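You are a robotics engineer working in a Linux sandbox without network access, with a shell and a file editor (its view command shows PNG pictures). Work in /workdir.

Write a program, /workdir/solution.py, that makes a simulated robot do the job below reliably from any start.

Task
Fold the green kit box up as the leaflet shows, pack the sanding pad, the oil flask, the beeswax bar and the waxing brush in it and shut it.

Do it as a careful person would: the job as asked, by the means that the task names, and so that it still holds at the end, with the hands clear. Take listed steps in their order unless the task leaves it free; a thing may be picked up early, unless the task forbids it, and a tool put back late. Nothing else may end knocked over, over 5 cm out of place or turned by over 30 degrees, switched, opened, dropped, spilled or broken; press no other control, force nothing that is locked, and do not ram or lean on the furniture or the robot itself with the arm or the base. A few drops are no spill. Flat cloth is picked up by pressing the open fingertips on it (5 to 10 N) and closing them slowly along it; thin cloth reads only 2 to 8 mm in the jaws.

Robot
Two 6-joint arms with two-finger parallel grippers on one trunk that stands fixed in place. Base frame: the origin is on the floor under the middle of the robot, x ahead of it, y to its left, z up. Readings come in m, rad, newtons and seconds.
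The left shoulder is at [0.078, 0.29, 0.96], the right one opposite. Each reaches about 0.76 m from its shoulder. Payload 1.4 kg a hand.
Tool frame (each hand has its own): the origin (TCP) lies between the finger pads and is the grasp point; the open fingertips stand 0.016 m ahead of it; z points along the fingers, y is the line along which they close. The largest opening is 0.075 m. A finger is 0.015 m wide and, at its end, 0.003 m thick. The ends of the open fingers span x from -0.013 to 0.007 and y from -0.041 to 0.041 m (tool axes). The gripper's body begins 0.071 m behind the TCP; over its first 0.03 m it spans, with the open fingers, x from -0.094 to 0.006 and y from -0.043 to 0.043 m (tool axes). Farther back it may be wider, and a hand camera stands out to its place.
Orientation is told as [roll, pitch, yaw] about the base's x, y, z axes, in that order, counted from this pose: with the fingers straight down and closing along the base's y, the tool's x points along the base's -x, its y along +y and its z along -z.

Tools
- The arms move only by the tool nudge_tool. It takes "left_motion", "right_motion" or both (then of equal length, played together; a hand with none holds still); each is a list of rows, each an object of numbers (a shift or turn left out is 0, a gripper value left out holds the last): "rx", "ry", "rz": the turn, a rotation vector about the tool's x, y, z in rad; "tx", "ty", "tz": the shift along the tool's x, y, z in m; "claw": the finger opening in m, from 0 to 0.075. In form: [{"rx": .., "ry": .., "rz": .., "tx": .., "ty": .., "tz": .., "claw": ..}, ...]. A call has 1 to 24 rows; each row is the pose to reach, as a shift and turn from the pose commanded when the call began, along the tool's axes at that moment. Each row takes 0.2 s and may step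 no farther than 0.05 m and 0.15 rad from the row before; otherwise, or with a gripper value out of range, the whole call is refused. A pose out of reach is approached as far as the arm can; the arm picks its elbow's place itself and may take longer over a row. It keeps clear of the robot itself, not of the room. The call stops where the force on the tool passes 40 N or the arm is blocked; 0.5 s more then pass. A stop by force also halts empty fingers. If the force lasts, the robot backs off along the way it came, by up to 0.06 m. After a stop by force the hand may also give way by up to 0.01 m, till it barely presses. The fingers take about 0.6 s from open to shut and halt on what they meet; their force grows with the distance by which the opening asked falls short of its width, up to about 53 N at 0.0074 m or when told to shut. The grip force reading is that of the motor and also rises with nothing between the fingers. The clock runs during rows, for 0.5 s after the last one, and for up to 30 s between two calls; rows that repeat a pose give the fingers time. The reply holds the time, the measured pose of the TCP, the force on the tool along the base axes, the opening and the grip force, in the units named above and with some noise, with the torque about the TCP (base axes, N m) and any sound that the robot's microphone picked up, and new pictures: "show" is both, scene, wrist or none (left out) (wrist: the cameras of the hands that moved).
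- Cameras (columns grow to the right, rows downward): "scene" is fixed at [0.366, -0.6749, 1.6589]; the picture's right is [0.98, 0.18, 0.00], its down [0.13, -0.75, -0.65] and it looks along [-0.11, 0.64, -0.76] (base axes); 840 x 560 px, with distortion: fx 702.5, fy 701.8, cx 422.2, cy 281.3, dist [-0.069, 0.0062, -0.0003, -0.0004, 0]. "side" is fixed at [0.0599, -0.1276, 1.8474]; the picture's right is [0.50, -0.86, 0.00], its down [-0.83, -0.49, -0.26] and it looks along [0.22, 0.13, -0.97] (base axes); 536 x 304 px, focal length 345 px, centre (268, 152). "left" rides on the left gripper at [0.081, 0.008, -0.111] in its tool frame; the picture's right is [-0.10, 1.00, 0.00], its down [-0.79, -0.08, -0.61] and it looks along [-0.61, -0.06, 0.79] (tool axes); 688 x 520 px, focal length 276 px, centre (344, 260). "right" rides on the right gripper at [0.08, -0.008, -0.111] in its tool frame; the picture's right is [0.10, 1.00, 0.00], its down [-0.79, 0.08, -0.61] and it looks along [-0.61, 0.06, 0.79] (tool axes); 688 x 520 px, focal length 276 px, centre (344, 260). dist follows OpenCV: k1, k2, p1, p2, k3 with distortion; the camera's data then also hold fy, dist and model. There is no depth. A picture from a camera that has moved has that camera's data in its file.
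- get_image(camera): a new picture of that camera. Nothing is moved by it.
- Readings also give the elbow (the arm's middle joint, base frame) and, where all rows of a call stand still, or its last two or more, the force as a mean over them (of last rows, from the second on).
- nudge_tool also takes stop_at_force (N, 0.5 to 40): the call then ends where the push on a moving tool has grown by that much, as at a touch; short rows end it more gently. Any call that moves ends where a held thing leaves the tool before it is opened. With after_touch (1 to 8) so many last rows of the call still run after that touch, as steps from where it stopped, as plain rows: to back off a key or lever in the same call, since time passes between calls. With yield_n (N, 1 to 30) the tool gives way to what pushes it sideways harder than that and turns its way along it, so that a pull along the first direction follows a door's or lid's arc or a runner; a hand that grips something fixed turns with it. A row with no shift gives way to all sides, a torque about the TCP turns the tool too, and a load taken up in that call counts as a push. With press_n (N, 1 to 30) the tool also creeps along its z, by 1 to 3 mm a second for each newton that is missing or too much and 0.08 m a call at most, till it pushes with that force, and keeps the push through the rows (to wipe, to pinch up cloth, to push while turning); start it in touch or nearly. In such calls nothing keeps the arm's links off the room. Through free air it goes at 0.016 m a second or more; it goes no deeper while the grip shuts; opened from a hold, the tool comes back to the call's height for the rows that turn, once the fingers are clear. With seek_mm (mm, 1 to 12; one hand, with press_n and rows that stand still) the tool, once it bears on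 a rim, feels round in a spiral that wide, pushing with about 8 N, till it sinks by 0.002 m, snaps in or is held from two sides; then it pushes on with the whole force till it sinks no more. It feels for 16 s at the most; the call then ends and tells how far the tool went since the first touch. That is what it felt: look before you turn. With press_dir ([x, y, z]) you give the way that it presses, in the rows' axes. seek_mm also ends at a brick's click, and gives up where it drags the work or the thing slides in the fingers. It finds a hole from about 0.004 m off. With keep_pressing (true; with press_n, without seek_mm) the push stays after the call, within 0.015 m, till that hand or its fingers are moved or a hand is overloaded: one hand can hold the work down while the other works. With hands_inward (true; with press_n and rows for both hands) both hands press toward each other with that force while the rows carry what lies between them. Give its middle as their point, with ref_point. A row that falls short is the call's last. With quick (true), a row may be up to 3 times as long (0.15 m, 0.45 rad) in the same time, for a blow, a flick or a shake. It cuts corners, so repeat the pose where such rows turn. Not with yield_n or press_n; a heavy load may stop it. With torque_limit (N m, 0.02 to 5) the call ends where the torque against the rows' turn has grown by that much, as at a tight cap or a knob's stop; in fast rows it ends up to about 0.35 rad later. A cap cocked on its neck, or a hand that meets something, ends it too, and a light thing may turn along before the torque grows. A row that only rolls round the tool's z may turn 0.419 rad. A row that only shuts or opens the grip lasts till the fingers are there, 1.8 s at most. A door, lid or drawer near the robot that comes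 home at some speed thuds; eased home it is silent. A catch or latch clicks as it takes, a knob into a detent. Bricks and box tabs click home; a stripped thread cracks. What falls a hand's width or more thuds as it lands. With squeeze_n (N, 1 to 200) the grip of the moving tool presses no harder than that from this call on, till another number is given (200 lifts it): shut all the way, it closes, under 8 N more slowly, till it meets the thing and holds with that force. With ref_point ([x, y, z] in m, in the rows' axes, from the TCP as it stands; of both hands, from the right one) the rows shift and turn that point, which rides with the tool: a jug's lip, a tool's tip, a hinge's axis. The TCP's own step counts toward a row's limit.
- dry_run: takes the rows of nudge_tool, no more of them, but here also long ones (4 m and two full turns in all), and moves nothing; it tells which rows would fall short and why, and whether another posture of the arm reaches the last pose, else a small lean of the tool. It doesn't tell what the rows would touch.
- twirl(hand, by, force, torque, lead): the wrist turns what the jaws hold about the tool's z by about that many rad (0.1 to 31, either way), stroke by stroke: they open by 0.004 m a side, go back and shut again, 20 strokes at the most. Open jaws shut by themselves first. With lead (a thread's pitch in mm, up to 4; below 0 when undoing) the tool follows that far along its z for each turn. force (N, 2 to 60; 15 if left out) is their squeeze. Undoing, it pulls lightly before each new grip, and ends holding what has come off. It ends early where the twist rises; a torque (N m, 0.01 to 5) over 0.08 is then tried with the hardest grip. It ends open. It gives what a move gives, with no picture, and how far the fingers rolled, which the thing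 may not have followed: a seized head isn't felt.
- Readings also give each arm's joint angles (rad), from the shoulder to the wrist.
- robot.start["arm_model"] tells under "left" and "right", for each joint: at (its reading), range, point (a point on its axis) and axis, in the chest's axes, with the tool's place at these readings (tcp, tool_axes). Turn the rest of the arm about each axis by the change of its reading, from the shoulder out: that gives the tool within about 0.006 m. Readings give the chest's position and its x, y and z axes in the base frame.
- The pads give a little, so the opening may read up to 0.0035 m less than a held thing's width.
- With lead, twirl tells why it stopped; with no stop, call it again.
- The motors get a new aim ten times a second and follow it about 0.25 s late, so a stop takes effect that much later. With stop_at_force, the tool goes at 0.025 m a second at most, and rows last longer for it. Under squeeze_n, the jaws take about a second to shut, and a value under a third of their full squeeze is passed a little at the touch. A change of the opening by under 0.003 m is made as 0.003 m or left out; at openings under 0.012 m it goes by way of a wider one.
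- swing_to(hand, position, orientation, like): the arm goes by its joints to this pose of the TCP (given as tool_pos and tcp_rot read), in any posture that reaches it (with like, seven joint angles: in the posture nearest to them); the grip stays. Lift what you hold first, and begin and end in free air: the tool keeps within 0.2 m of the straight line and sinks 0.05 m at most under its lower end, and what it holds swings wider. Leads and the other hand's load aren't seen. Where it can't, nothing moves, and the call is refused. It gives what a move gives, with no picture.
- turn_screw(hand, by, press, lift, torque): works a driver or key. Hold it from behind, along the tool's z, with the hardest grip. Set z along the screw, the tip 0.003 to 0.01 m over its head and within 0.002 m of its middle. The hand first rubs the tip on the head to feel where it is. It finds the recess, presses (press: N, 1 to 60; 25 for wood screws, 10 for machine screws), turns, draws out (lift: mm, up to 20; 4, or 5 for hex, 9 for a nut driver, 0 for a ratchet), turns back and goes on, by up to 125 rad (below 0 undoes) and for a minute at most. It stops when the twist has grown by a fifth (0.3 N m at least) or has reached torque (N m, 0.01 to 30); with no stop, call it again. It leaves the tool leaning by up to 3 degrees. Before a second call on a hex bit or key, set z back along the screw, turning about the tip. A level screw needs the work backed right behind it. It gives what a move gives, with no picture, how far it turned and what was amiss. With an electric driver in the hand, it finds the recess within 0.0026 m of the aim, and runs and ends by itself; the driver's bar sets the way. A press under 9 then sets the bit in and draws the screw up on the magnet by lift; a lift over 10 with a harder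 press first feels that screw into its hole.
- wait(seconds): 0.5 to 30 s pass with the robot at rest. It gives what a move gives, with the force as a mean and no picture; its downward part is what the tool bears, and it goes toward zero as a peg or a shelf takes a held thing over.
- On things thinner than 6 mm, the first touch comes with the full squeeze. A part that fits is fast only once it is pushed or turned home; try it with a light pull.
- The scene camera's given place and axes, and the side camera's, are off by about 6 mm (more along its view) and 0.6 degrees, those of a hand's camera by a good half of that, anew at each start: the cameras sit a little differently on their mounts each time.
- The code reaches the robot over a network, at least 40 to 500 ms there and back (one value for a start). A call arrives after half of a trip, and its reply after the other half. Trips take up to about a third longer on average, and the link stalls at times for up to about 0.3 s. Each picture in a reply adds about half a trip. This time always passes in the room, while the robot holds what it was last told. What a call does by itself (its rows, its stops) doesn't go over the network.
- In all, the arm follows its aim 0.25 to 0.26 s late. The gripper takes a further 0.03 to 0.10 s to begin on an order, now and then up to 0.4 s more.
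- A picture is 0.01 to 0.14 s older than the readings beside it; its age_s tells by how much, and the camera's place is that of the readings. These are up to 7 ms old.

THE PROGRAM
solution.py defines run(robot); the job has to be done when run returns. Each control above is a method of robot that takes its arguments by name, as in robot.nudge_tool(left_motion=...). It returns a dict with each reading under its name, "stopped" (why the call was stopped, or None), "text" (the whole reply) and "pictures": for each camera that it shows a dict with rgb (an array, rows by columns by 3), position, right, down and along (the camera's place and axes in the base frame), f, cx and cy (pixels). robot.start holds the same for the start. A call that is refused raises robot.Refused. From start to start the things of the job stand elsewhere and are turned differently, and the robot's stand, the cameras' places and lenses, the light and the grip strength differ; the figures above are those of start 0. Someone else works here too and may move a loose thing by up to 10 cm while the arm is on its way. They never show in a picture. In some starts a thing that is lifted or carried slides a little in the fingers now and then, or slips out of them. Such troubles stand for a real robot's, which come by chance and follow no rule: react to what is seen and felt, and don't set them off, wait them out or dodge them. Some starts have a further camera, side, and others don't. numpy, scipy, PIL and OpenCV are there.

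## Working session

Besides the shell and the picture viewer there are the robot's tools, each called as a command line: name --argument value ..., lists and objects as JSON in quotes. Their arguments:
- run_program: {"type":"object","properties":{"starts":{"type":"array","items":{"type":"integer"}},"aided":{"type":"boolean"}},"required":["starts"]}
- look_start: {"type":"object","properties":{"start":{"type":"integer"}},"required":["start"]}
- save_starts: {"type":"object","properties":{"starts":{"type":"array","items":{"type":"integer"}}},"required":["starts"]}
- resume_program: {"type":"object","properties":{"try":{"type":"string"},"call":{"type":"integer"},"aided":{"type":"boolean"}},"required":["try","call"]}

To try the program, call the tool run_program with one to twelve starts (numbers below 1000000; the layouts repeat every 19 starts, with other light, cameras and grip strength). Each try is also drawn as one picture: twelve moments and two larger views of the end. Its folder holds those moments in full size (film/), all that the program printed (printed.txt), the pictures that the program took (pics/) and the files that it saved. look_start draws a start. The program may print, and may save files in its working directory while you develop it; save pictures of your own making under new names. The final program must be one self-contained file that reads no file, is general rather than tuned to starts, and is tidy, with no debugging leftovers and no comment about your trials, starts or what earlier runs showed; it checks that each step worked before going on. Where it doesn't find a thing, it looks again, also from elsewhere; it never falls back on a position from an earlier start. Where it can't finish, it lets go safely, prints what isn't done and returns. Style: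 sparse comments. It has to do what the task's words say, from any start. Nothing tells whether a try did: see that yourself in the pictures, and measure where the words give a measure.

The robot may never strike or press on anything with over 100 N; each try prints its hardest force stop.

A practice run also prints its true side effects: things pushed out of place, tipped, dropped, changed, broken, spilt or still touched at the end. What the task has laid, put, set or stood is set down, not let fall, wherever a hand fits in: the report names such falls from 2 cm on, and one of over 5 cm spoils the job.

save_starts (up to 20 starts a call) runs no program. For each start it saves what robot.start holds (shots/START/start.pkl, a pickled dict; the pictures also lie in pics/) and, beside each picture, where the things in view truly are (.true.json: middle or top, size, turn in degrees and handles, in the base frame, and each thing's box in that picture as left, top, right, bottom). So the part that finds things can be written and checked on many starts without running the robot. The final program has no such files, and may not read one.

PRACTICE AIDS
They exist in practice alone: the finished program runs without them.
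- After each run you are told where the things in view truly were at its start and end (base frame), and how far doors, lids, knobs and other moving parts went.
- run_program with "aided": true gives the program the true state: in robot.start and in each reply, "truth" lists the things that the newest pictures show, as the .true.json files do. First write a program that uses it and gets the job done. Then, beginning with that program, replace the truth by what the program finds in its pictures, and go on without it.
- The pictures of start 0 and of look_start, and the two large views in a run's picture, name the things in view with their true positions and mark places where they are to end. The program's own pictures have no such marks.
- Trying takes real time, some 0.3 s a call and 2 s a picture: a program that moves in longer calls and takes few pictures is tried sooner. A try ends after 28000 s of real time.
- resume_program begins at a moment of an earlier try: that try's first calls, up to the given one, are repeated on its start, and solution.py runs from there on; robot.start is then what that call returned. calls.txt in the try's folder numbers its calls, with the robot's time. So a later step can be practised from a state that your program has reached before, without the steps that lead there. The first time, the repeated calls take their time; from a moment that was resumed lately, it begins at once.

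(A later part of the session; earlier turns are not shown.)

```bash
cd /workdir; for s in 116 117 124; do echo "== $s"; f=runs/055_start$s/log.txt; n=$(grep -n "fold the front wall" $f | head -1 | cut -d: -f1); sed -n "$((n-1)),\$p" $f | grep -vE "^   [0-9]" | cut -c1-215 | sed 's/.be=-*[0-9]* //g' | head -24; done
```

```text
== 116
   holder right tip err [-5.3 -2.5 -5.4] load [ -1.2  -2.6 -14.6] F [-0.4 -1.1 17.6]
l fold the front wall (((0.055), -15, 0, 0, 28, 22), None) cost -1.8 reach 0.0 {'box': -6}
  264 look left 0.89 [-0.2 -0.6  0.2] pose [-10.4   2.6] 0.2 
  STOPPED stopped in row 1 (left hand): the held thing left the tool; the commanded pose is now the measured one
  STOP call 292 left rows 1 q [ -8.7  29.  115.3  35.3   8.7  -6.3] last [ -9.4  30.7 116.   32.4   6.7  -7. ]
  STOPPED stopped in row 1 (left hand): the held thing left the tool; the commanded pose is now the measured one
  STOP call 296 left rows 1 q [-12.   30.6 114.4  35.6   1.2  -9.6] last [-12.1  32.4 114.3  34.5  -0.2  -9.5]
  STOPPED stopped in row 4 (right hand): the arm was blocked; the commanded pose is now the measured one
  STOP call 297 right rows 4 q [ 39.2  52.3 104.  -19.6 -24.5  67.3] last [ 39.3  58.4 106.6  -7.5 -16.5  64.4]
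  STOPPED stopped in row 4 (right hand): the arm was blocked; the commanded pose is now the measured one
  STOP call 298 right rows 4 q [ 39.4  52.2 103.9 -19.4 -24.6  67.4] last [ 39.5  58.3 106.5  -7.7 -16.7  64.5]
  STOPPED stopped in row 1 (left hand): the held thing left the tool; the commanded pose is now the measured one
  STOP call 302 left rows 1 q [-14.5  32.4 113.1  36.4  -4.  -12.2] last [-14.4  33.6 113.1  35.6  -7.2 -11.9]
  STOPPED stopped in row 4 (right hand): the arm was blocked; the commanded pose is now the measured one
  STOP call 303 right rows 4 q [ 39.3  52.3 103.8 -19.5 -24.7  67.5] last [ 39.5  58.4 106.6  -7.5 -16.5  64.4]
  STOPPED stopped in row 4 (right hand): the arm was blocked; the commanded pose is now the measured one
  STOP call 304 right rows 4 q [ 39.4  52.3 104.  -19.6 -24.8  67.4] last [ 39.3  58.3 106.5  -7.7 -16.7  64.5]
  STOPPED stopped in row 1 (left hand): the held thing left the tool; the commanded pose is now the measured one
  STOP call 307 left rows 1 q [-14.1  32.3 114.3  34.5  -3.3 -12.1] last [-13.3  33.4 114.7  34.3  -6.6 -11. ]
  STOPPED stopped in row 1 (left hand): the held thing left the tool; the commanded pose is now the measured one
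  STOP call 310 left rows 1 q [-15.4  33.1 113.5  35.5  -6.5 -13. ] last [-15.2  34.2 112.7  36.1  -9.5 -13. ]
  STOPPED stopped in row 4 (right hand): the arm was blocked; the commanded pose is now the measured one
  STOP call 311 right rows 4 q [ 39.5  52.4 104.  -20.1 -25.3  67.3] last [ 39.2  58.4 106.6  -7.5 -16.5  64.4]
  STOPPED stopped in row 2 (left hand): the held thing left the tool; the commanded pose is now the measured one
== 117
   holder right tip err [-4.7 -3.6 -6.1] load [ -0.   -0.1 -16.7] F [-2.2 -2.4 18. ]
l fold the front wall (((0.055), -15, 0, 0, 28, 22), None) cost -1.8 reach 0.0 {'box': -6}
  266 look left 0.99 [ 1.1 -1.2  0.5] pose [-9.2 -4.2] 0.5 iw:14/10
SETBACK the left hand did not go where it was told
  SWING left None
  SWING right None
=> 306 fw=16 wt=52 iw=16 ls=84 lfe=80 rs=82 rfe=70 | 0.425 0.103 -179 || m 11 v1 pose [-9.2 -5.8] 0.2 fw:19/16 wt:26/52 iw:39/16 
  309 look right 0.53 [-0.3 -0.6  0. ] pose [-9.2 -5.8] 0.2 fw:19/16 wt:26/52 iw:39/16
  311 look scene side 0.97 pose [-8.3 -5.6] 0.4 fw:19/16 wt:26/52 iw:39/16
   holder right tip err [-2.7 -2.5 -6.3] load [ -0.   -0.8 -14.5] F [ 2.4  1.7 19.2]
l fold the front wall (((0.055), -15, 0, 0, 28, 22), ('base', (0, -0.03), -94, 38, 135)) cost 1.4 reach 0.0 {'box': -6}
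  315 look left 0.89 [ 1.5 -0.   0.1] pose [-9.2 -5.4] 0.6 fw:19/16 wt:26/52 iw:39/16
MARK rolled 348 t 530.3 wt=136 iw=30 ls=81 lfe=96 rs=75 rfe=96 | 0.425 0.103 -179
SETBACK the front wall has not come between the jaws
  SWING left None
  SWING right None
=> 362 fw=18 wt=83 iw=16 ls=80 lfe=85 rs=74 rfe=84 | 0.425 0.104 -179 || m 7 v2 pose [-8.9 -5. ] 0.5 wt:26/83 iw:76/16 
  365 look right 0.49 [-0.3 -0.3  0.2] pose [-8.9 -5. ] 0.5 wt:26/83 iw:76/16
  367 look scene side 0.95 pose [-7.9 -6. ] 0.4 wt:25/83 iw:75/16
   holder right tip err [-2.3 -5.1 -5.9] load [  0.2   0.1 -14.9] F [ 0.4 -0.3 19. ]
l fold the front wall (((0.055), -5, 0, 0, 28, 22), ('base', (0, -0.03), -94, 38, 135)) cost 2.0 reach 0.0 {'box': -6}
  371 look left 0.82 [0.5 0.4 0.1] pose [-8.2 -6.2] 0.4 wt:26/83 iw:75/16
MARK rolled 399 t 610.3 wt=137 iw=29 ls=78 lfe=96 rs=72 rfe=96 | 0.425 0.104 -179
SETBACK the front wall has not come between the jaws
== 124
   holder right tip err [-4.6 -0.6 -4.1] load [ -1.1  -2.  -14.2] F [-1.5 -2.1 16.3]
l fold the front wall (((0.055), -15, 0, 0, 28, 22), None) cost -1.8 reach 0.0 {'box': -6}
  280 look left 0.99 [-0.4 -0.  -0.2] pose [-1.7  2.6] 0.5 iw:14/10
  STOPPED stopped in row 1 (left hand): the held thing left the tool; the commanded pose is now the measured one
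  STOP call 313 left rows 1 q [-19.   36.3 105.   39.6   3.3 -24.6] last [-20.1  37.2 105.   38.5   2.7 -25.4]
  STOPPED stopped in row 2 (left hand): the held thing left the tool; the commanded pose is now the measured one
  STOP call 315 left rows 2 q [-19.6  36.6 105.6  38.5   2.1 -24.7] last [-19.8  38.5 106.2  37.9   0.9 -24.4]
  STOPPED stopped in row 4 (right hand): the arm was blocked; the commanded pose is now the measured one
  STOP call 316 right rows 4 q [ 31.5  49.6 111.  -21.3 -25.   69.5] last [ 31.2  55.7 113.6  -8.6 -16.5  66.4]
  STOPPED stopped in row 4 (right hand): the arm was blocked; the commanded pose is now the measured one
  STOP call 317 right rows 4 q [ 31.5  49.7 110.9 -21.5 -25.1  69.5] last [ 31.2  55.1 113.3  -9.4 -17.2  66.6]
  STOPPED stopped in row 2 (left hand): the held thing left the tool; the commanded pose is now the measured one
  STOP call 319 left rows 2 q [-19.3  36.6 105.5  38.7   2.3 -24.7] last [-18.9  38.5 105.6  38.1   0.9 -24.3]
  STOPPED stopped in row 4 (right hand): the arm was blocked; the commanded pose is now the measured one
  STOP call 320 right rows 4 q [ 31.5  49.7 110.8 -21.3 -25.   69.4] last [ 31.2  55.7 113.6  -8.6 -16.5  66.4]
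  STOPPED stopped in row 4 (right hand): the arm was blocked; the commanded pose is now the measured one
  STOP call 321 right rows 4 q [ 31.5  49.7 111.2 -22.4 -25.1  69.6] last [ 31.2  55.1 113.3  -9.4 -17.2  66.6]
MARK rolled 328 t 496.1 fw=90 wt=68 iw=112 ls=89 lfe=90 rs=89 rfe=90 | 0.421 0.103 -179 tilt 1
  SOUND ['heard: click, click']
  STOPPED stopped in row 2 (left hand): the force on the tool passed its limit at 40 N (the readings are from after the stop); the commanded pose is now the measured one
  STOP call 338 left rows 3 q [-15.8  54.8  81.3  65.2   9.4 -20.2] last [-16.7  63.7  86.2  61.7   9.2 -20.5]
SETBACK stopped in row 2 (left hand): the force on the tool passed its limit at 40 N (the readings are from after the stop); the commanded pose is now the measured one
  SWING left None
  SWING right None
```

```bash
cd /workdir && wc -l src/*.py && cat src/job.py && cat final.py
```

```text
   134 src/arm.py
    82 src/box.py
     2 src/caldata.py
   133 src/dev.py
   368 src/eye.py
   438 src/fold.py
    59 src/geo.py
   117 src/items.py
   187 src/job.py
   103 src/kin.py
     8 src/p1.py
     5 src/p2.py
     2 src/p3.py
   314 src/pack.py
    94 src/place.py
   371 src/rig.py
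   173 src/shut.py
   166 src/survey.py
  2756 total


# ---------------------------------------------------------------- the job
ON_BASE = [('base', spot) for spot in ((0, -0.03), (0, 0.03), (0, -0.05), (0, 0.05), (0, 0), (0.04, 0), (-0.04, 0))]
ON_LID = [('lid', spot) for spot in ((0.02, 0), (0, 0), (0.02, 0.03), (0.02, -0.03), (0.05, 0), (-0.015, 0))]
ON_FLAT = [('lid', (0.09, 0)), ('lid', (0.04, 0))] + ON_BASE
SHUT_TRIES = 9
WING_PLACES = (0, 0.015, -0.015)
FLAP_PLACES = (0, 0.025, -0.025, 0.048, -0.048)


def any_angle(name, top=130, least=-12):
    return [{name: angle} for angle in range(least, top, 3)]


def persist(rig, what, done, action, check, tries=6):
    """Repeats an action till the check shows that it has worked."""
    for rig.tries in range(tries):
        if done():
            return
        try:
            action()
        except Setback as why:
            say('SETBACK', why)
            rig.clear()
        check()
    if not done():
        raise Trouble(f'could not {what}')


def lift_panel(rig, name, places, holds):
    persist(rig, 'lift the ' + name, lambda: rig.box.angles[name] > (14 if rig.tries < 2 else 9), lambda: peel(rig, [name], places, holds),
            lambda: inspect(rig, [any_angle(name, 60)]), 8)


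def fold_panel(rig, name, top, enough, places, holds):
    def action():
        if rig.box.angles[name] < 9:
            peel(rig, [name], places, holds)
        else:
            fold_over(rig, name, top + 3 * rig.tries, places, holds)

    def check():
        inspect(rig, [any_angle(name)] + [any_angle(ear, 12, -39) for ear in ears_of(name)])
    lift_panel(rig, name, places, holds)
    persist(rig, 'fold the ' + name, lambda: rig.box.angles[name] > enough - 2 * max(0, rig.tries - 1), action, check)


def far_first(rig, part):
    return sorted((f'left {part}', f'right {part}'), key=lambda name: -rig.box.frames[name][0, 3])


def get_ready(rig):
    pictures = [rig.sight.prepare(name, data) for name, data in rig.robot.start['pictures'].items()]
    if not find_box(rig, pictures):
        seek_box(rig)
    rig.leaflet = frame(turn(EY, 33), (rim(rig.box)[:, 0].max() + 0.02, rig.box.pose[1, 3], TABLE))
    find_leaflet(rig, pictures, 0.5)
    rig.edge = rig.leaflet[0, 3] - DEPTH
    for hand in HANDS:
        rig.travel(hand, home_pose(hand))
    rig.look('scene', 'side')
    for hand in HANDS:
        calibrate(rig, hand)
        if hand == 'right':
            find_items(rig, ITEMS)
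        rig.travel(hand, home_pose(hand))
    ys = np.r_[rim(rig.box)[:, 1], [F[1, 3] for F in rig.items.values()]]
    rig.span = ys.min(), ys.max()


def lift_inner_wall(rig):
    persist(rig, 'lift the inner wall', lambda: total_of(rig, FRONT) > (13 if rig.tries < 2 else 9), lambda: peel(rig, FRONT[1:], [0, 0.012, -0.012], ON_BASE),
            lambda: inspect(rig, [[{'wall top': angle / 3, 'inner wall': angle * 2 / 3} for angle in range(-6, 70, 3)]]), 8)


def fold_side(rig, name):
    fold_panel(rig, name, 153, 80, (0, 0.03, -0.03, 0.055, -0.055), ON_BASE)


def fold_sides(rig):
    names = far_first(rig, 'side')[::1 if rig.box.pose[0, 3] < 0.42 else -1]
    for name in names:
        fold_side(rig, name)
        square_up(rig)
    for name in names:
        fold_side(rig, name)


def fold_ears(rig, end):
    for name in far_first(rig, end + ' ear')[::-1]:
        persist(rig, 'fold the ' + name, lambda: rig.box.angles[name] > (80 if end == 'back' and rig.tries < 3 else 76), lambda: fold_ear(rig, name, ON_FLAT),
                lambda: inspect(rig, [any_angle(name, least=-39)]), 5)


def fold_front(rig):
    shapes = [dict(zip(FRONT, angles)) for angles in product(range(0, 91, 10), (8, 25, 45), range(15, 100, 12))] + [{name: LOCKED[name] for name in FRONT}]

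    def check():
        if rig.clicks < 2:
            inspect(rig, [shapes] + [any_angle(name, 140, 45) for name in ('left front ear', 'right front ear', *SIDES)])
    lift_inner_wall(rig)
    persist(rig, 'fold the front wall', lambda: total_of(rig, FRONT) > 262, lambda: roll_front(rig, ON_BASE), check, 5)


def fold_back(rig):
    def check():
        inspect(rig, [[{'back wall': wall, 'lid': lid} for wall, lid in product(range(-3, 43, 3), (0, 4, 9, 15, 22))], any_angle('flap', 60)])
    for name in far_first(rig, 'wing'):
        lift_panel(rig, name, WING_PLACES, ON_BASE)
    lift_panel(rig, 'flap', FLAP_PLACES, ON_BASE)
    persist(rig, 'raise the back wall', lambda: rig.box.angles['back wall'] > 9, lambda: raise_back(rig, ON_BASE), check)
    persist(rig, 'lay the lid back', lambda: rig.box.angles['back wall'] < 21.5 + 2 * rig.tries, lambda: lay_back(rig, ON_BASE), check)


def fold_lid(rig):
    """The hand that holds the lid may brush a wing outward, and such a wing would come down on the tray's rim."""
    wings = far_first(rig, 'wing')
    for _ in range(3):
        for name in wings:
            fold_panel(rig, name, 170, 85, WING_PLACES, ON_LID)
        fold_panel(rig, 'flap', 100, 42, FLAP_PLACES, ON_LID)
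        let_go(rig)
        for hand in HANDS:
            rig.travel(hand, home_pose(hand))
        inspect(rig, [any_angle('back wall', 60)])
        for name in wings:
            look_at_folds(rig, rig.worker, [name], [])
            inspect(rig, [any_angle(name, 110, 56)])
        if min(rig.box.angles[name] for name in wings) > 85:
            break


def free_back_wall(rig, least):
    """Back ears that have been brushed outward would jam the back wall."""
    for name in ('left back ear', 'right back ear'):
        def check():
            inspect(rig, [any_angle(name, 110, 50)])
        check()
        with suppress(Trouble):
            persist(rig, 'turn the ' + name + ' in', lambda: rig.box.angles[name] > (79 if rig.tries else least), lambda: fold_ear(rig, name, (), 102), check, 3)


def shut_box(rig):
    def action():
        tries = rig.tries
        if total_of(rig, BACK) > 164 and tries % 4:
            return press_lid(rig)
        if total_of(rig, BACK) < 140:
            square_up(rig)
        if rig.box.angles['back wall'] < 35:
            free_back_wall(rig, 90 if tries else 83)
        rig.tries = tries
        shut_lid(rig)
    rig.items = {}
    persist(rig, 'shut the lid', lambda: total_of(rig, BACK) > 178, action, lambda: see_lid(rig), SHUT_TRIES)


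def place_tray(rig):
    make_room(rig)
    square_up(rig)


JOB = (('finding the things', get_ready), ('lifting the inner wall', lift_inner_wall), ('the sides', fold_sides), ('the front ears', partial(fold_ears, end='front')),
       ('the front wall', fold_front), ('laying the box straight', place_tray), ('the back ears', partial(fold_ears, end='back')), ('the back wall', fold_back),
       ('the wings and the flap', fold_lid), ('packing', pack), ('shutting the lid', shut_box))


def attempt(rig, stage, tries=3):
    for left in reversed(range(tries)):
        try:
            return stage(rig)
        except Setback as why:
            say('SETBACK in stage', why)
            if not left:
                raise
            rig.clear()


def run(robot):
    rig = Rig(robot)
    for done, (_, stage) in enumerate(JOB):
        try:
            attempt(rig, stage)
        except Exception as why:
            print(f'Stopped: {why}. Not done: ' + ', '.join(what for what, _ in JOB[done:]) + '.')
            return rig.clear()
import re,sys
s=''.join(open(f'/workdir/src/{f}.py').read() for f in 'kin arm box geo eye items rig survey fold place pack shut job'.split())
s=s.replace("    def trace(self, hand, step):\n        pass\n\n","")
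s=re.sub(r"(?m)^ *(along and )?(if plan: )?(say|(rig|self)\.(trace|planned|mark|checked|spotted))\(.*\n","",s)
s=re.sub(r"(?m)^ *self\.tight = .*\n","",s)
s=re.sub(r"(?m)^ *self\.(grip|force) = .*\n","",s); s=re.sub(r"(?s)def wrap\(.*?\n\n\n","",s)
s=s.replace("except Setback as why:","except Setback:")
for a,b in [("self.travel_cost, legs = self.route(hand, T, claw)","legs = self.route(hand, T, claw)"),
            ("                best = cost, legs\n        return best\n","                best = cost, legs\n        return best[1]\n"),
            ("poke, cost = rig.choose","poke, _ = rig.choose"),("hold, cost = rig.choose(hand, options, lambda o: hold_steps","hold, _ = rig.choose(hand, options, lambda o: hold_steps"),
            ("option, cost = rig.choose(hand, [pair","option, _ = rig.choose(hand, [pair"),
            ("cost, hand, option, hold = min(plans","_, hand, option, hold = min(plans"),
            ("        cost, plan = self.best(self.rig.items[self.name], self.across, self.setting(places), 18)\n        return plan\n","        return self.best(self.rig.items[self.name], self.across, self.setting(places), 18)[1]\n")]:
    assert a in s,a; s=s.replace(a,b)
s='"""Folds the kit box, packs the four things into it and shuts it."""\n'+s
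assert not re.search(r"trace|say\(|truth|\.tight|open\(",s.replace('is_open(','')),re.findall(r".*(?:trace|say\(|truth|\.tight|open\().*",s)
open(sys.argv[1] if sys.argv[1:] else '/workdir/solution.py','w').write(s); compile(s,'s','exec')
```

```bash
cd /workdir && cat src/fold.py
```

```text
# ---------------------------------------------------------------- folding
CREASE = 1.2  # N m that a metre of crease resists with


def total_of(rig, names):
    return sum(rig.box.angles[name] for name in names)


def ears_of(name):
    return [ear for ear in NAMES if PANELS[ear].parent == name and ear.endswith('ear')]


def resistance(name, angle, rest):
    """The moment of a crease that is bent on from where it rests. A side's ears come down on the flat walls and must bend too."""
    return CREASE * PANELS[name].width * (np.clip((angle - rest) / (12 + 0.9 * rest), 0, 1) + name.endswith('side') * np.interp(angle, (130, 145), (0, 1)))


def hand_axes(F, tilt, lean, roll):
    """Pointing at a panel that lies flat in F, tilted over its crease and leaning along it; at roll 0 the jaws close across it."""
    return F[:3, :3] @ turn(EY, -tilt) @ turn(EX, -lean) @ turn(EZ, roll) @ tool(-EZ, x=EY)


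def finger_points(claw, side):
    sides = (1, -1) if side == 0 else (side,)
    return np.vstack([(EDGES + [0, claw / 2, 0]) * [1, s, 1] for s in sides])


def against(box, name, R, along, overlap, side=0, back=0.0, flank=True):
    """The pose in which a finger of the shut hand (side 0: both) touches a panel's outer face, its tip that far from the free edge,
    and the place on the panel where it touches. With flank, a panel that has not come upright yet is met by the finger's flank on its edge.
    """
    F, panel = box.frames[name], PANELS[name]
    out, normal = F[:3, 0], F[:3, 2]
    edge = apply(F, (panel.length, along, -CARD / 2))
    if flank and normal[2] > 0:
        tip, away = edge - EZ * min(overlap, edge[2] - TABLE - 0.001), np.cross(F[:3, 1], EZ)
    else:
        tip, away = edge - overlap * out, -normal
    T = at_point(R, tip, (0.002, 0, TIP_Z))
    p = (apply(T, finger_points(0, side)) - edge) @ F[:3, :3]
    depth = p[:, 2] / -(away @ normal)
    reach = p[:, 0] + depth * (away @ out)
    on = (reach < 0.001) & (p[:, 1] + along > panel.low[1]) & (p[:, 1] + along < panel.high[1])
    first = np.argmax(np.where(on, depth, -1 - reach))
    return shifted(T, away * (back + depth[first])), (panel.length + reach[first], along + p[first, 1])


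def pushing(box, name, T, load):
    """A step that pushes a panel on; while that lies low, also toward its crease so that its edge stays on the finger."""
    F = box.frames[name]
    return Step(T, 0.0, -F[:3, 0] * np.interp(F[2, 2], (0.3, 0.8), (0.5, 6.0)) * (load > 0), box=box, normal=F[:3, 2], load=load)


def hold_steps(box, option, force=16.0):
    name, spot, heading, lean, roll = option
    R = turn(EZ, heading) @ turn(EY, lean) @ turn(EZ, roll) @ DOWN
    own = (0.007 if R[2, 0] < 0 else -0.003, 0, TIP_Z)
    return [Step(at_point(R, apply(box.frames[name], (*spot, 0)) + EZ * CARD / 2, own), 0.0, -force * EZ, own)]


def hold_options(hand, box, holds):
    options = []
    for rank, (name, spot) in enumerate(holds):
        way = BASES[hand] - apply(box.frames[name], (*spot, 0))
        home = deg(np.arctan2(way[1], way[0]))
        options += [(0.4 * rank + (swing / 60) ** 2 + ((lean - 38) / 16) ** 2 + (roll % 180 != 0) * 0.3, (name, spot, round(home + swing), lean, roll))
                    for swing, lean, roll in product(range(-80, 81, 20), (15, 28, 38, 46), range(0, 360, 45))]
    return options


def approach(rig, hand, pose_of, claw):
    """Travels to a pose close to the work, looks from there, and makes up for what that shows."""
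    rig.travel(hand, pose_of(), claw)
    for shift, cameras in ((0.002, [hand]), (0.001, ['scene', 'side']), (0.008, ['scene', 'side', hand])):
        rig.sight.loosen(shift)
        if rig.look(*cameras):
            return rig.follow(hand, [Step(pose_of())], limit=3)
    raise Setback('the box is not where it was')


def take_hold(rig, hand, hold):
    def step(tipped=False):
        rig.sight.tipped = tipped
        return hold_steps(rig.box, hold)[0]

    approach(rig, hand, lambda: shifted(step().T, 0.012 * EZ), 0.0)
    above, last = step().T, step(hold[0] == 'lid')
    down = [Step(T) for T in line(shifted(above, 0.006 * EZ), last.T, 0.007)]
    rig.ease(hand, down + [Step(last.T, 0.0, last.push * part, last.point) for part in (0.2, 0.5, 0.8, 1, 1)])
    rig.holder, rig.holding, rig.held = hand, last, hold[:2]


def let_go(rig, rise=1):
    hand, step, tipped = rig.holder, rig.holding, rig.sight.tipped
    rig.holder, rig.sight.tipped = None, False
    if hand:
        rig.send({hand: [Step(step.T, 0.0, step.push * part, step.point) for part in (0.6, 0.3, 0)]})
        rig.withdraw(hand, 0.03 + 0.025 * (tipped or not rise), rise=rise)


def swept_card(boxes):
    """Points on the edges of the panels that move from box to box, as spheres that may be passed more closely than an arm."""
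    pts = [np.zeros((0, 3))]
    for a, b in zip(boxes, boxes[1:]):
        change = {name: b.angles[name] - angle for name, angle in a.angles.items()}
        moving = [any(abs(change[link]) > 3 for link in lineage(name)) for name in NAMES]
        for t in np.linspace(0, 1, int(sum(map(abs, change.values())) / 8) + 2):
            frames = list(a.folded({name: a.angles[name] + t * by for name, by in change.items()}).frames.values())
            pts += [apply(frames[i], EDGE_AT[EDGE_PANEL == i][::2]) for i in np.flatnonzero(moving)]
    pts = np.vstack(pts)
    return np.c_[pts, np.full(len(pts), -0.005)]


def alone(rig, what, options, steps_of):
    """Chooses which hand does a job and how, and parks the other one."""
    plans = {hand: rig.choose(hand, options, steps_of, rig.swept(other(hand), [Step(home_pose(other(hand)))])) for hand in HANDS}
    hand = rig.worker = min(HANDS, key=lambda hand: plans[hand][1])
    if plans[hand][0] is None:
        raise Setback(f'no way to {what}')
    rig.planned(hand, what, plans[hand][0], plans[hand][1], steps_of)
    rig.park(other(hand))
    return hand, plans[hand][0]


def assign(rig, what, options, steps_of, holds=()):
    """Chooses which hand does a job and how, and has the other one hold the box down at one of these places. Each new try varies the choice."""
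    options = [(dislike + rig.tries * rig.dice.random(), option) for dislike, option in options]
    if not holds:
        return alone(rig, what, options, steps_of)
    rig.sight.tipped = holds[0][0] == 'lid'
    box, plans = rig.box, []
    if rig.holder and rig.held in holds:
        hand = other(rig.holder)
        option, cost = rig.choose(hand, options, steps_of, rig.spheres(rig.holder))
        if option is not None and gaps_between(rig.spheres(rig.holder)[0], swept_card([step.box for step in steps_of(option)])).min() > 0.012:
            plans.append((cost - 3, hand, option, None))
    for hand in HANDS:
        option, cost = rig.choose(hand, options, steps_of, None, min([HOPELESS] + [plan[0] for plan in plans]))
        if option is None:
            continue
        helper, card = other(hand), swept_card([step.box for step in steps_of(option)])
        real, told = rig.swept(hand, steps_of(option))
        hold, _ = rig.choose(helper, hold_options(helper, box, holds), lambda o: hold_steps(box, o), (np.vstack([real, card]), told), 400)
        if hold is None:
            continue
        steps = hold_steps(box, hold)
        option, cost = rig.choose(hand, options, steps_of, rig.swept(helper, steps))
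        if option is not None:
            plans.append((cost + rig.cost(helper, steps, (card, told[-1:])) + 0.4 * holds.index(hold[:2]), hand, option, hold))
    if not plans:
        raise Trouble(f'no way to {what}')
    cost, hand, option, hold = min(plans, key=lambda plan: plan[0])
    if hold:
        rig.sight.tipped = bool(rig.holder) and rig.held[0] == 'lid'
        let_go(rig)
        if gaps_between(rig.spheres(hand)[0], rig.swept(other(hand), hold_steps(box, hold))[0]).min() < 0.08:
            rig.travel(hand, home_pose(hand))
        take_hold(rig, other(hand), hold)
    rig.worker = hand
    rig.planned(hand, what, (option, hold), cost, lambda _: steps_of(option))
    return hand, option


def peel(rig, names, places, holds):
    """Lifts a low panel's edge: one fingertip rests on the card inside the crease, the other pinches the edge up."""
    length = sum(PANELS[name].length for name in names)
    rest = sum(rig.box.angles[name] for name in names)

    def grip(option, angle, inside=min(0.016, 0.069 - length), pin=None):
        along, lean, roll, _ = option
        H = rig.box.crease(names[0])
        span = np.array([inside + length * np.cos(rad(angle)) + 0.005 * (angle == 0), length * np.sin(rad(angle))])
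        R = hand_axes(H, deg(np.arctan2(span[1], span[0])) - 3, lean, roll)
        width = min(OPEN, np.linalg.norm(span))
        own = np.array([0.007 if R[2, 0] < -0.02 else -0.003, np.sign(-R[:, 1] @ H[:3, 0]) * width / 2, TIP_Z])
        pin = apply(H, (-inside, along, CARD / 2)) if pin is None else pin
        point = own * [1, np.interp(angle, (0, 6), (0.3, 1)), 1] + R[2] * span[1]
        push = -EZ * np.interp(angle, (25, 45), (14, 11.5)) - H[:3, 0] * np.interp(angle, (0, 50), (6, 4.8))
        return Step(at_point(R, pin, own), width, push, point, rig.box.folded({name: (rest + angle) / len(names) for name in names})), own

    options = [(i * 0.2 + (lean / 15) ** 2 + ((50 - top) / 12) ** 2, (along, lean, roll, top))
               for (i, along), lean, roll, top in product(enumerate(places), (0, 8, -8, 15, -15, 22, -22, 29, -29, 38, -38), (0, 180), (50, 43, 36, 29))]
    hand, option = assign(rig, 'lift the ' + names[-1], options, lambda o: [grip(o, angle)[0] for angle in (0, o[-1])], holds)
    arm, top = rig.arms[hand], option[-1]
    approach(rig, hand, lambda: shifted(grip(option, 0)[0].T, (0.012 + length * np.sin(rad(rest))) * EZ), grip(option, 0)[0].claw)
    start, own = grip(option, 0)
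    rig.follow(hand, [Step(shifted(start.T, z * EZ)) for z in (0.005, 0.003)], limit=3)
    rig.send({hand: [Step(start.T, None, -down * EZ, start.point) for down in (2, 5.5, 10, 14)] + [start]}, rest=1)
    rig.trace(hand, start)
    light = (8, 11)[rig.tries % 2]
    for more, share in ((0, 1), (6, 0.85), (13, 0.7)):  # friction may stall the jaws short of the edge
        rig.send({hand: [Step(start.T, 0.0, start.push * [1, 1, share], start.point)]}, squeeze_n=light + more)
        rig.trace(hand, start)
        if arm.width < start.claw - 0.0062:
            break
    pin = apply(arm.pose, own * [1, arm.width / start.claw, 1])
    pin[2] = TABLE + CARD
    inside = max(0.0, arm.width - length + 0.002)
    for angles in np.array_split(np.linspace(0, top, top // 3)[1:], 2):
        steps = [grip(option, angle, inside, pin)[0] for angle in angles]
        through = rig.send({hand: [Step(step.T, None, step.push, step.point) for step in steps]}, may_stop=True, squeeze_n=light)
        rig.trace(hand, steps[-1])
        if not through or arm.width < length - 0.012:
            break
    last = steps[-1]
    rig.send({hand: [Step(last.T, OPEN, -8 * EZ, own)] * 2}, squeeze_n=200)
    rig.ease(hand, [Step(last.T, None, -4 * EZ, own), Step(last.T), Step(shifted(last.T, 0.015 * EZ))])
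    rig.sight.expect({names[-1]: kept_angle(rest + angles[-1] - 4)}, 6)


def overhang(R, F):
    """How far the shut fingers' flank that faces the crease hangs over."""
    p = finger_points(0, 0) @ R.T
    low, high = p[p[:, 2] < p[:, 2].min() + 0.005], p[p[:, 2] < p[:, 2].min() + 0.025]
    return deg(np.arctan2((low @ F[:3, 0]).min() - (high @ F[:3, 0]).min(), 0.02))


def fold_over(rig, name, top, places, holds):
    """Pushes a raised panel over with the shut fingers, then lets it spring back to what it keeps."""
    panel = PANELS[name]
    rig.sight.tipped = holds[0][0] == 'lid'
    H, rest = rig.box.crease(name), rig.box.angles[name]
    deep = 0.3 * panel.length
    first = min(deep, panel.length * np.sin(rad(rest)) - 0.001)

    def push(option, angle, back=0.0):
        along, tilt, lean, roll = option
        now = rig.box.folded({name: angle})
        overlap = np.interp(angle, (55, 90), (first, deep))
        T, (out, _) = against(now, name, hand_axes(H, tilt, lean, roll), along, overlap, back=back)
        return pushing(now, name, T, (back <= 0) * resistance(name, angle + 1, rest) / max(out, panel.length - overlap))

    def press(angle, share=1.0):
        step = push(option, angle)
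        return Step(step.T, 0.0, share * step.load * step.normal, box=step.box)

    hang = {pose: overhang(hand_axes(H, *pose), H) for pose in product((-25, -15, -5, 5, 15, 25), (0, 15, -15, 30, -30, 42, -42), range(0, 360, 45))}
    options = [(i * 0.2 + (max(0, h + 5) / 12) ** 2 + (pose[0] / 30) ** 2 + (pose[1] / 30) ** 2 + (pose[2] % 90 != 0) * 0.3, (along, *pose))
               for i, along in enumerate(places) for pose, h in hang.items() if h < 45]
    hand, option = assign(rig, 'fold the ' + name, options, lambda o: [push(o, rest, 0.011), push(o, 80), push(o, top)], holds)
    approach(rig, hand, lambda: shifted(push(option, rest, 0.011).T, 0.008 * EZ), 0.0)
    rig.follow(hand, [Step(push(option, rest, back).T) for back in (0.01, 0.008, 0.003)], limit=3)
    angles, free = np.linspace(rest, top, int((top - rest) / 9) + 2), rig.arms[hand].bias
    rig.follow(hand, [push(option, angle) for angle in angles[angles < 85]], patience=3)
    rig.arms[hand].bias = free
    rig.follow(hand, [press(angle, 0.85) for angle in np.r_[angles[angles >= 85], top]], 8, patience=2)
    kept = kept_angle(min(top, 150) if ears_of(name) else top)
    rig.ease(hand, [press(angle, max(0, 0.6 - i / 10)) for i, angle in enumerate(np.linspace(top, kept - 10, 12))] + [push(option, kept - 10, 0.006)], rows=8)
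    rig.sight.expect({name: kept, **dict.fromkeys(ears_of(name), -10)}, 6)
    rig.withdraw(hand)


def fold_ear(rig, name, holds, top=163, loose=0.0048):
    """Takes the ear loosely between the jaws and turns it in, far past square and back."""
    rest, upward, side = rig.box.angles[name], np.sign(rig.box.crease(name)[2, 1]), PANELS[name].parent

    def held(option, angle, claw=loose, lift=0.0, pull=0.0, upright=0.0):
        out, toward, lean, aslant, more, ahead, flip = option
        now, askew = rig.box.folded({name: angle, side: rig.box.angles[side] + upright}), max(0, ahead - angle + rest)
        F = now.frames[name]
        axes, point = (F @ bend(askew))[:3, :3], apply(F, (out, 0.002 * upward, 0))
        way = lean * unit((point - BASES[toward]) * [1, 1, 0]) @ axes
        across = np.clip(way[2], -aslant, aslant)
        axes = axes @ turn(EZ, upward * (way[0] + more)) @ turn(EX, -upward * across)
        T = at_point(tool(-upward * axes[:, 1], y=flip * axes[:, 2]), point, (0.002, 0, TIP_Z + lift))
        return Step(T, claw + 0.025 * np.sin(rad(askew + abs(across))), pull * resistance(name, angle, rest) / out * F[:3, 2], box=now)

    leans = [(HANDS[0], 0, 0)] + list(product(HANDS, (14, 24, 33), (0, 10)))
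    options = [((lean / 20) ** 2 + (aslant / 5) ** 2 + (more / 16) ** 2 + (ahead / 16) ** 2 + (0.047 - out) * 100, (out, toward, lean, aslant, more, ahead, flip))
               for out, (toward, lean, aslant), more, ahead, flip in product((0.047, 0.04), leans, (0, 12, -12), (0, 15, 30), (1, -1))]
    hand, option = assign(rig, 'fold the ' + name, options, lambda o: [held(o, rest, 0.026, 0.025)] + [held(o, a) for a in (rest, 45, 85, 125, top) if rest <= a <= top], holds)
    approach(rig, hand, lambda: held(option, rest, 0.026, 0.03).T, 0.026)
    rest = rig.box.angles[name]
    rig.follow(hand, [held(option, rest, 0.026, lift) for lift in (0.012, 0)], limit=2)
    rig.send({hand: [held(option, rest)]}, rest=1, squeeze_n=200)
    for angles in np.array_split(np.linspace(rest, top, int((top - rest) / 7) + 5)[1:], 4):
        rig.send({hand: [held(option, angle, pull=0.8) for angle in angles]})
        rig.trace(hand, held(option, angles[-1]))
        rig.arms[hand].make_up(0.6, 2)
    kept = max(84, kept_angle(top - 6))
    rig.ease(hand, [held(option, angle) for angle in np.linspace(top, kept, int(top - kept) // 8 + 2)])
    lacking = np.clip(93 - rig.box.angles[side], 0, 11)
    if lacking > 6:
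        rig.send({hand: [held(option, kept, 0.0, upright=lacking * part) for part in (0, 0, 0.4, 0.8, 1, 1, 0.6, 0.3)]}, squeeze_n=20)
        rig.trace(hand, held(option, kept))
    rig.send({hand: [held(option, kept, 0.024, lift, upright=0.3 * lacking) for lift in (0, 0, 0, 0.012, 0.03, 0.05)]}, squeeze_n=200)
    rig.sight.expect({name: kept}, 6)
    rig.sight.doubt([side], 3)


HEEL = np.array([-0.085, 0, -0.071])


def astride(rig, option, height, claw, down=0.0):
    """The jaws round the end of the double wall, the hand leaning so far that its heel lies on the wall's top."""
    lean, roll = option
    H, box = rig.box.crease('front wall'), rig.box.folded(LOCKED)
    ahead = hand_axes(H, 0, 0, roll)[:, 0]
    T = at_point(tool(-EZ, x=ahead) @ turn(EY, lean), apply(H, (-0.004, 0, height)) + 0.066 * ahead)
    return Step(T, claw, -down * EZ - 2 * H[:3, 0], HEEL, box.folded(dict.fromkeys(FRONT, 0)))


def roll_front(rig, holds):
    """Bends the inner wall into a hook, pushes the front wall up by it, and rolls it over the ears."""
    box, rig.clicks = rig.box, 0
    H = box.crease('front wall')
    wall, hook = box.angles['front wall'], box.angles['wall top'] + box.angles['inner wall']
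    rest = wall + hook
    first = min(0.012, apply(box.frames['inner wall'], (0.052, 0, -CARD / 2))[2] - TABLE - 0.001)
    # the front wall's angle, the wall top's and the inner wall's, and the share of their strength that wall and hook resist with
    path = np.array([(wall, box.angles['wall top'], box.angles['inner wall'], 0, 0)] + [row for row in (
        (10, 16, 24, 0.9, 0.9), (8, 27, 41, 0.7, 1), (25, 26.5, 39.5, 1, 0.95), (86, 26.5, 39.5, 1, 0.85),
        (87, 30, 70, 0.9, 1.2), (88, 45, 95, 0.9, 1.3), (90, 90, 90, 0.9, 1)) if sum(row[:3]) > rest + 10 and row[0] > wall - 5])

    def state(total):
        row = [np.interp(total, path[:, :3].sum(1), column) for column in path.T]
        return rig.box.folded(dict(zip(FRONT, row))), np.array(row[3:])

    def push(option, total, back=0.0):
        along, tilt, lean, roll, steep, _ = option
        now, shares = state(total)
        R = hand_axes(H, np.interp(total, (40, 70, 90, 145, 185, 225, 270), (tilt, 0, 0, -steep, -steep, -8, 8)), lean, roll)
        side = np.sign(-R[:, 1] @ H[:3, 0])
        T, (out, _) = against(now, 'inner wall', R, along, np.interp(total, (40, 80, 145, 185), (first, 0.018, 0.018, 0.012)), side, back, flank=total < 90)
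        claw = np.interp(total, (105, 140), (0, 0.058))
        if total > 145:
            claw = min(0.058, trailing_gap(now, T, side) + np.interp(total, (175, 200), (0.005, 0)))
        touch = apply(now.frames['inner wall'], (out, along, 0))
        levers = np.array([np.cross(-H[:3, 1], touch - apply(now.frames[name], (x, along, 0))) for name, x in (('front wall', 0), ('wall top', 0.0035))])
        force = np.linalg.lstsq(np.vstack([levers, 0.004 * np.eye(3)]), np.r_[shares * CREASE * 0.18, 0, 0, 0], rcond=None)[0]
        force = force * np.interp(total, (200, 250), (1, 0)) - np.interp(total, (200, 235, 270), (0, 5, 3)) * EZ
        force -= now.frames['front wall'][:3, 0] * max(0, np.interp(total, (60, 90), (6.5, 0)) + force @ now.frames['front wall'][:3, 0]) * (total < 90)
        return Step(T @ frame(p=(0, -side * claw / 2, 0)), claw, force * (back <= 0), (0, side * claw / 2, TIP_Z), now)

    def trailing_gap(now, T, side):
        F = now.frames['front wall']
        p = (apply(T, finger_points(0, -side)) - F[:3, 3]) @ F[:3, :3]
        way = -side * T[:3, 1] @ F[:3, :3]
        gap = (p[:, 2] + CARD / 2) / -way[2]
        reach = p[:, 0] + gap * way[0]
        return max(0.0, gap[reach < max(0.0545, reach.min() + 0.001)].max())

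    def steps_of(option):
        rolling = [push(option, rest, 0.015)] + [push(option, total) for total in (80, 144, 180, 220, 266) if total > rest]
        return rolling + [astride(rig, (option[-1], option[3]), 0.01, 0.012, 20)]

    options = [(((0.055 - along) / 0.02) ** 2 + ((tilt + 15) / 12) ** 2 + (lean / 18) ** 2 + ((28 - steep) / 8) ** 2 + (22 - heel) / 2,
                (along * np.cos(rad(roll)), tilt, lean, roll, steep, heel))
               for along, tilt, lean, roll, steep, heel in product((0.055, 0.04, 0.025), (-15, -5, 5, 15), (0, 12, -12, 24, -24), (0, 180), (28, 20), (22, 19))]
    hand, option = assign(rig, 'fold the front wall', options, steps_of, holds)
    approach(rig, hand, lambda: shifted(push(option, rest, 0.015).T, 0.008 * EZ), push(option, rest).claw)
    rig.follow(hand, [Step(push(option, rest, back).T) for back in (0.014, 0.012, 0.006)], limit=3)
    totals = np.linspace(270, rest, int((270 - rest) / 9) + 2)[::-1]
    rig.follow(hand, [push(option, total) for total in totals], limit=6, patience=2)
    rig.send({hand: [Step(push(option, 270).T, 0.0)]}, rest=4, squeeze_n=40)
    rig.trace(hand, push(option, 270))
    rig.mark('rolled')
    if not 0.005 < rig.arms[hand].width < 0.02:
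        raise Setback('the front wall has not come between the jaws')
    seat_tabs(rig, hand, (option[-1], option[3]))


def seat_tabs(rig, hand, option):
    """Presses the wall's top down with the heel of the hand while the jaws pinch the tabs into their slots."""
    arm = rig.arms[hand]

    def pressing(claw, down, rise=0.0):
        return astride(rig, option, apply(inv(rig.box.crease('front wall')), tip_of(arm.pose))[2] + rise, claw, down)

    rig.ease(hand, [Step(arm.pose, 0.022)], rows=3, squeeze_n=200)
    rig.send({hand: [Step(T) for T in line(arm.goal, astride(rig, option, 0.02, 0).T, 0.01, 0.06)]}, rest=1)
    rig.follow(hand, [astride(rig, option, 0.018, 0.016), astride(rig, option, 0.016, 0.012)], limit=4)
    for downs in ((6, 13, 19, 24), (18, 27), (18, 30)):
        for down in downs:
            rig.send({hand: [pressing(0.012, down)]}, rest=1)
            rig.trace(hand, pressing(0.012, down))
        rig.send({hand: [pressing(0.0, down)]}, rest=2)
        rig.trace(hand, pressing(0.0, 24))
        rig.send({hand: [pressing(0.016, down)]}, rest=2)
        rig.trace(hand, pressing(0.016, 24))
        if rig.clicks > 1:
            break
    rig.ease(hand, [pressing(0.03, down) for down in (24, 16, 8, 0)] + [pressing(0.03, 0, 0.01)])
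    rig.sight.expect(LOCKED, 1 if rig.clicks > 1 else 4)
    rig.withdraw(hand, 0.05)


def raise_back(rig, holds):
    """Takes the flap between the jaws, stands the back wall up by it, and lays the lid back again."""
    rest = rig.box.angles['flap']

    def held(option, angle, claw=0.006, pull=0.0):
        along, steep, first, last, end, flip = option
        now = rig.box.folded({'back wall': angle, 'lid': np.interp(angle, (0, 20), (0, 4)), 'flap': np.interp(angle, (0, 10, 30, 90), (steep, steep - 8, 25, end))})
        F = now.frames['flap']
        R = tool(F[:3, :3] @ turn(EZ, np.interp(angle, (20, 85), (first, last))) @ -EX, y=flip * F[:3, 2])
        return Step(at_point(R, apply(F, (0.024, along, 0)), (0.002, 0, TIP_Z)), claw, pull * now.frames['lid'][:3, 0], box=now)

    def under(option, back, lift=0.0):
        R, H = held(option, 0).T[:3, :3], rig.box.crease('flap')
        edge = PANELS['flap'].length * np.cos(rad(rest))
        return Step(at_point(R, apply(H, (edge - 0.014 + back, option[0], 0.003 + lift)), (0.002, -np.sign(R[2, 1]) * 0.015, TIP_Z)), 0.03, box=rig.box)

    options = [((first / 30) ** 2 + ((last - first) / 50) ** 2 + (along / 0.06) ** 2 + ((15 - end) / 30) ** 2 + (steep - 36) / 10, (along, steep, first, last, end, flip))
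               for along, steep, first, last, end, flip in product((0, 0.03, -0.03, 0.05, -0.05), (36, 48, 60), (0, 15, -15, 30, -30), range(-60, 61, 20), (15, 0, -15), (1, -1))]
    hand, option = assign(rig, 'raise the back wall', options, lambda o: [under(o, 0.022), under(o, 0)] + [held(o, angle, pull=3) for angle in (10, 45, 70, 90)], holds)
    approach(rig, hand, lambda: under(option, 0.022, 0.02).T, 0.03)
    rig.follow(hand, [under(option, *place) for place in ((0.022, 0.007), (0.02, 0), (0.01, 0), (0, 0), (0, 0))], limit=3)
    rig.send({hand: [Step(under(option, 0, 0.008).T, 0.014), held(option, 3)]}, rest=1, squeeze_n=200)
    rig.trace(hand, held(option, 3))
    rig.sight.expect({'back wall': 40}, 10)
    for start, end, claw, pull in ((3, 20, 0.006, 0), (20, 60, 0.0, 3), (60, 90, 0.0, 3), (90, 20, 0.006, 0), (20, 0, 0.006, 0)):
        rig.send({hand: [held(option, angle, claw, pull) for angle in np.linspace(start, end, abs(end - start) // 5 + 2)[1:]]}, squeeze_n=200 if claw else 15)
        rig.trace(hand, held(option, end))
    rig.ease(hand, [held(option, angle) for angle in np.linspace(0, 20, 6)])
    rig.send({hand: [Step(held(option, 20).T @ frame(p=-back * EZ), 0.03) for back in (0, 0, 0.015, 0.03, 0.045)]})
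    rig.sight.expect({'back wall': 18, 'lid': 0, 'flap': max(rest, kept_angle(option[1]))}, 4)


def lay_back(rig, holds):
    """Presses a lid that has stayed up down to the table, since from there it could tip the tray."""
    rest = rig.box.angles['back wall']

    def pressing(option, angle, down=0.0, lift=0.0):
        now = rig.box.folded({'back wall': angle})
        step = hold_steps(now, option, down)[0]
        return Step(shifted(step.T, lift * EZ), 0.0, step.push, step.point, now)

    options = [pair for hand in HANDS for pair in hold_options(hand, rig.box, [('lid', (0.03, 0))])]
    hand, option = assign(rig, 'lay the lid back', options, lambda o: [pressing(o, rest, 0, 0.012), pressing(o, 0, 6)], holds)
    approach(rig, hand, lambda: pressing(option, rest, 0, 0.015).T, 0.0)
    rig.send({hand: [pressing(option, angle, 3) for angle in np.linspace(rest, 0, 8)] + [pressing(option, 0, 8)]}, rest=1)
    rig.trace(hand, pressing(option, 0, 8))
    rig.ease(hand, [pressing(option, angle) for angle in np.linspace(0, 20, 5)])
    rig.sight.expect({'back wall': 18, 'lid': 0}, 4)
    rig.withdraw(hand)
```

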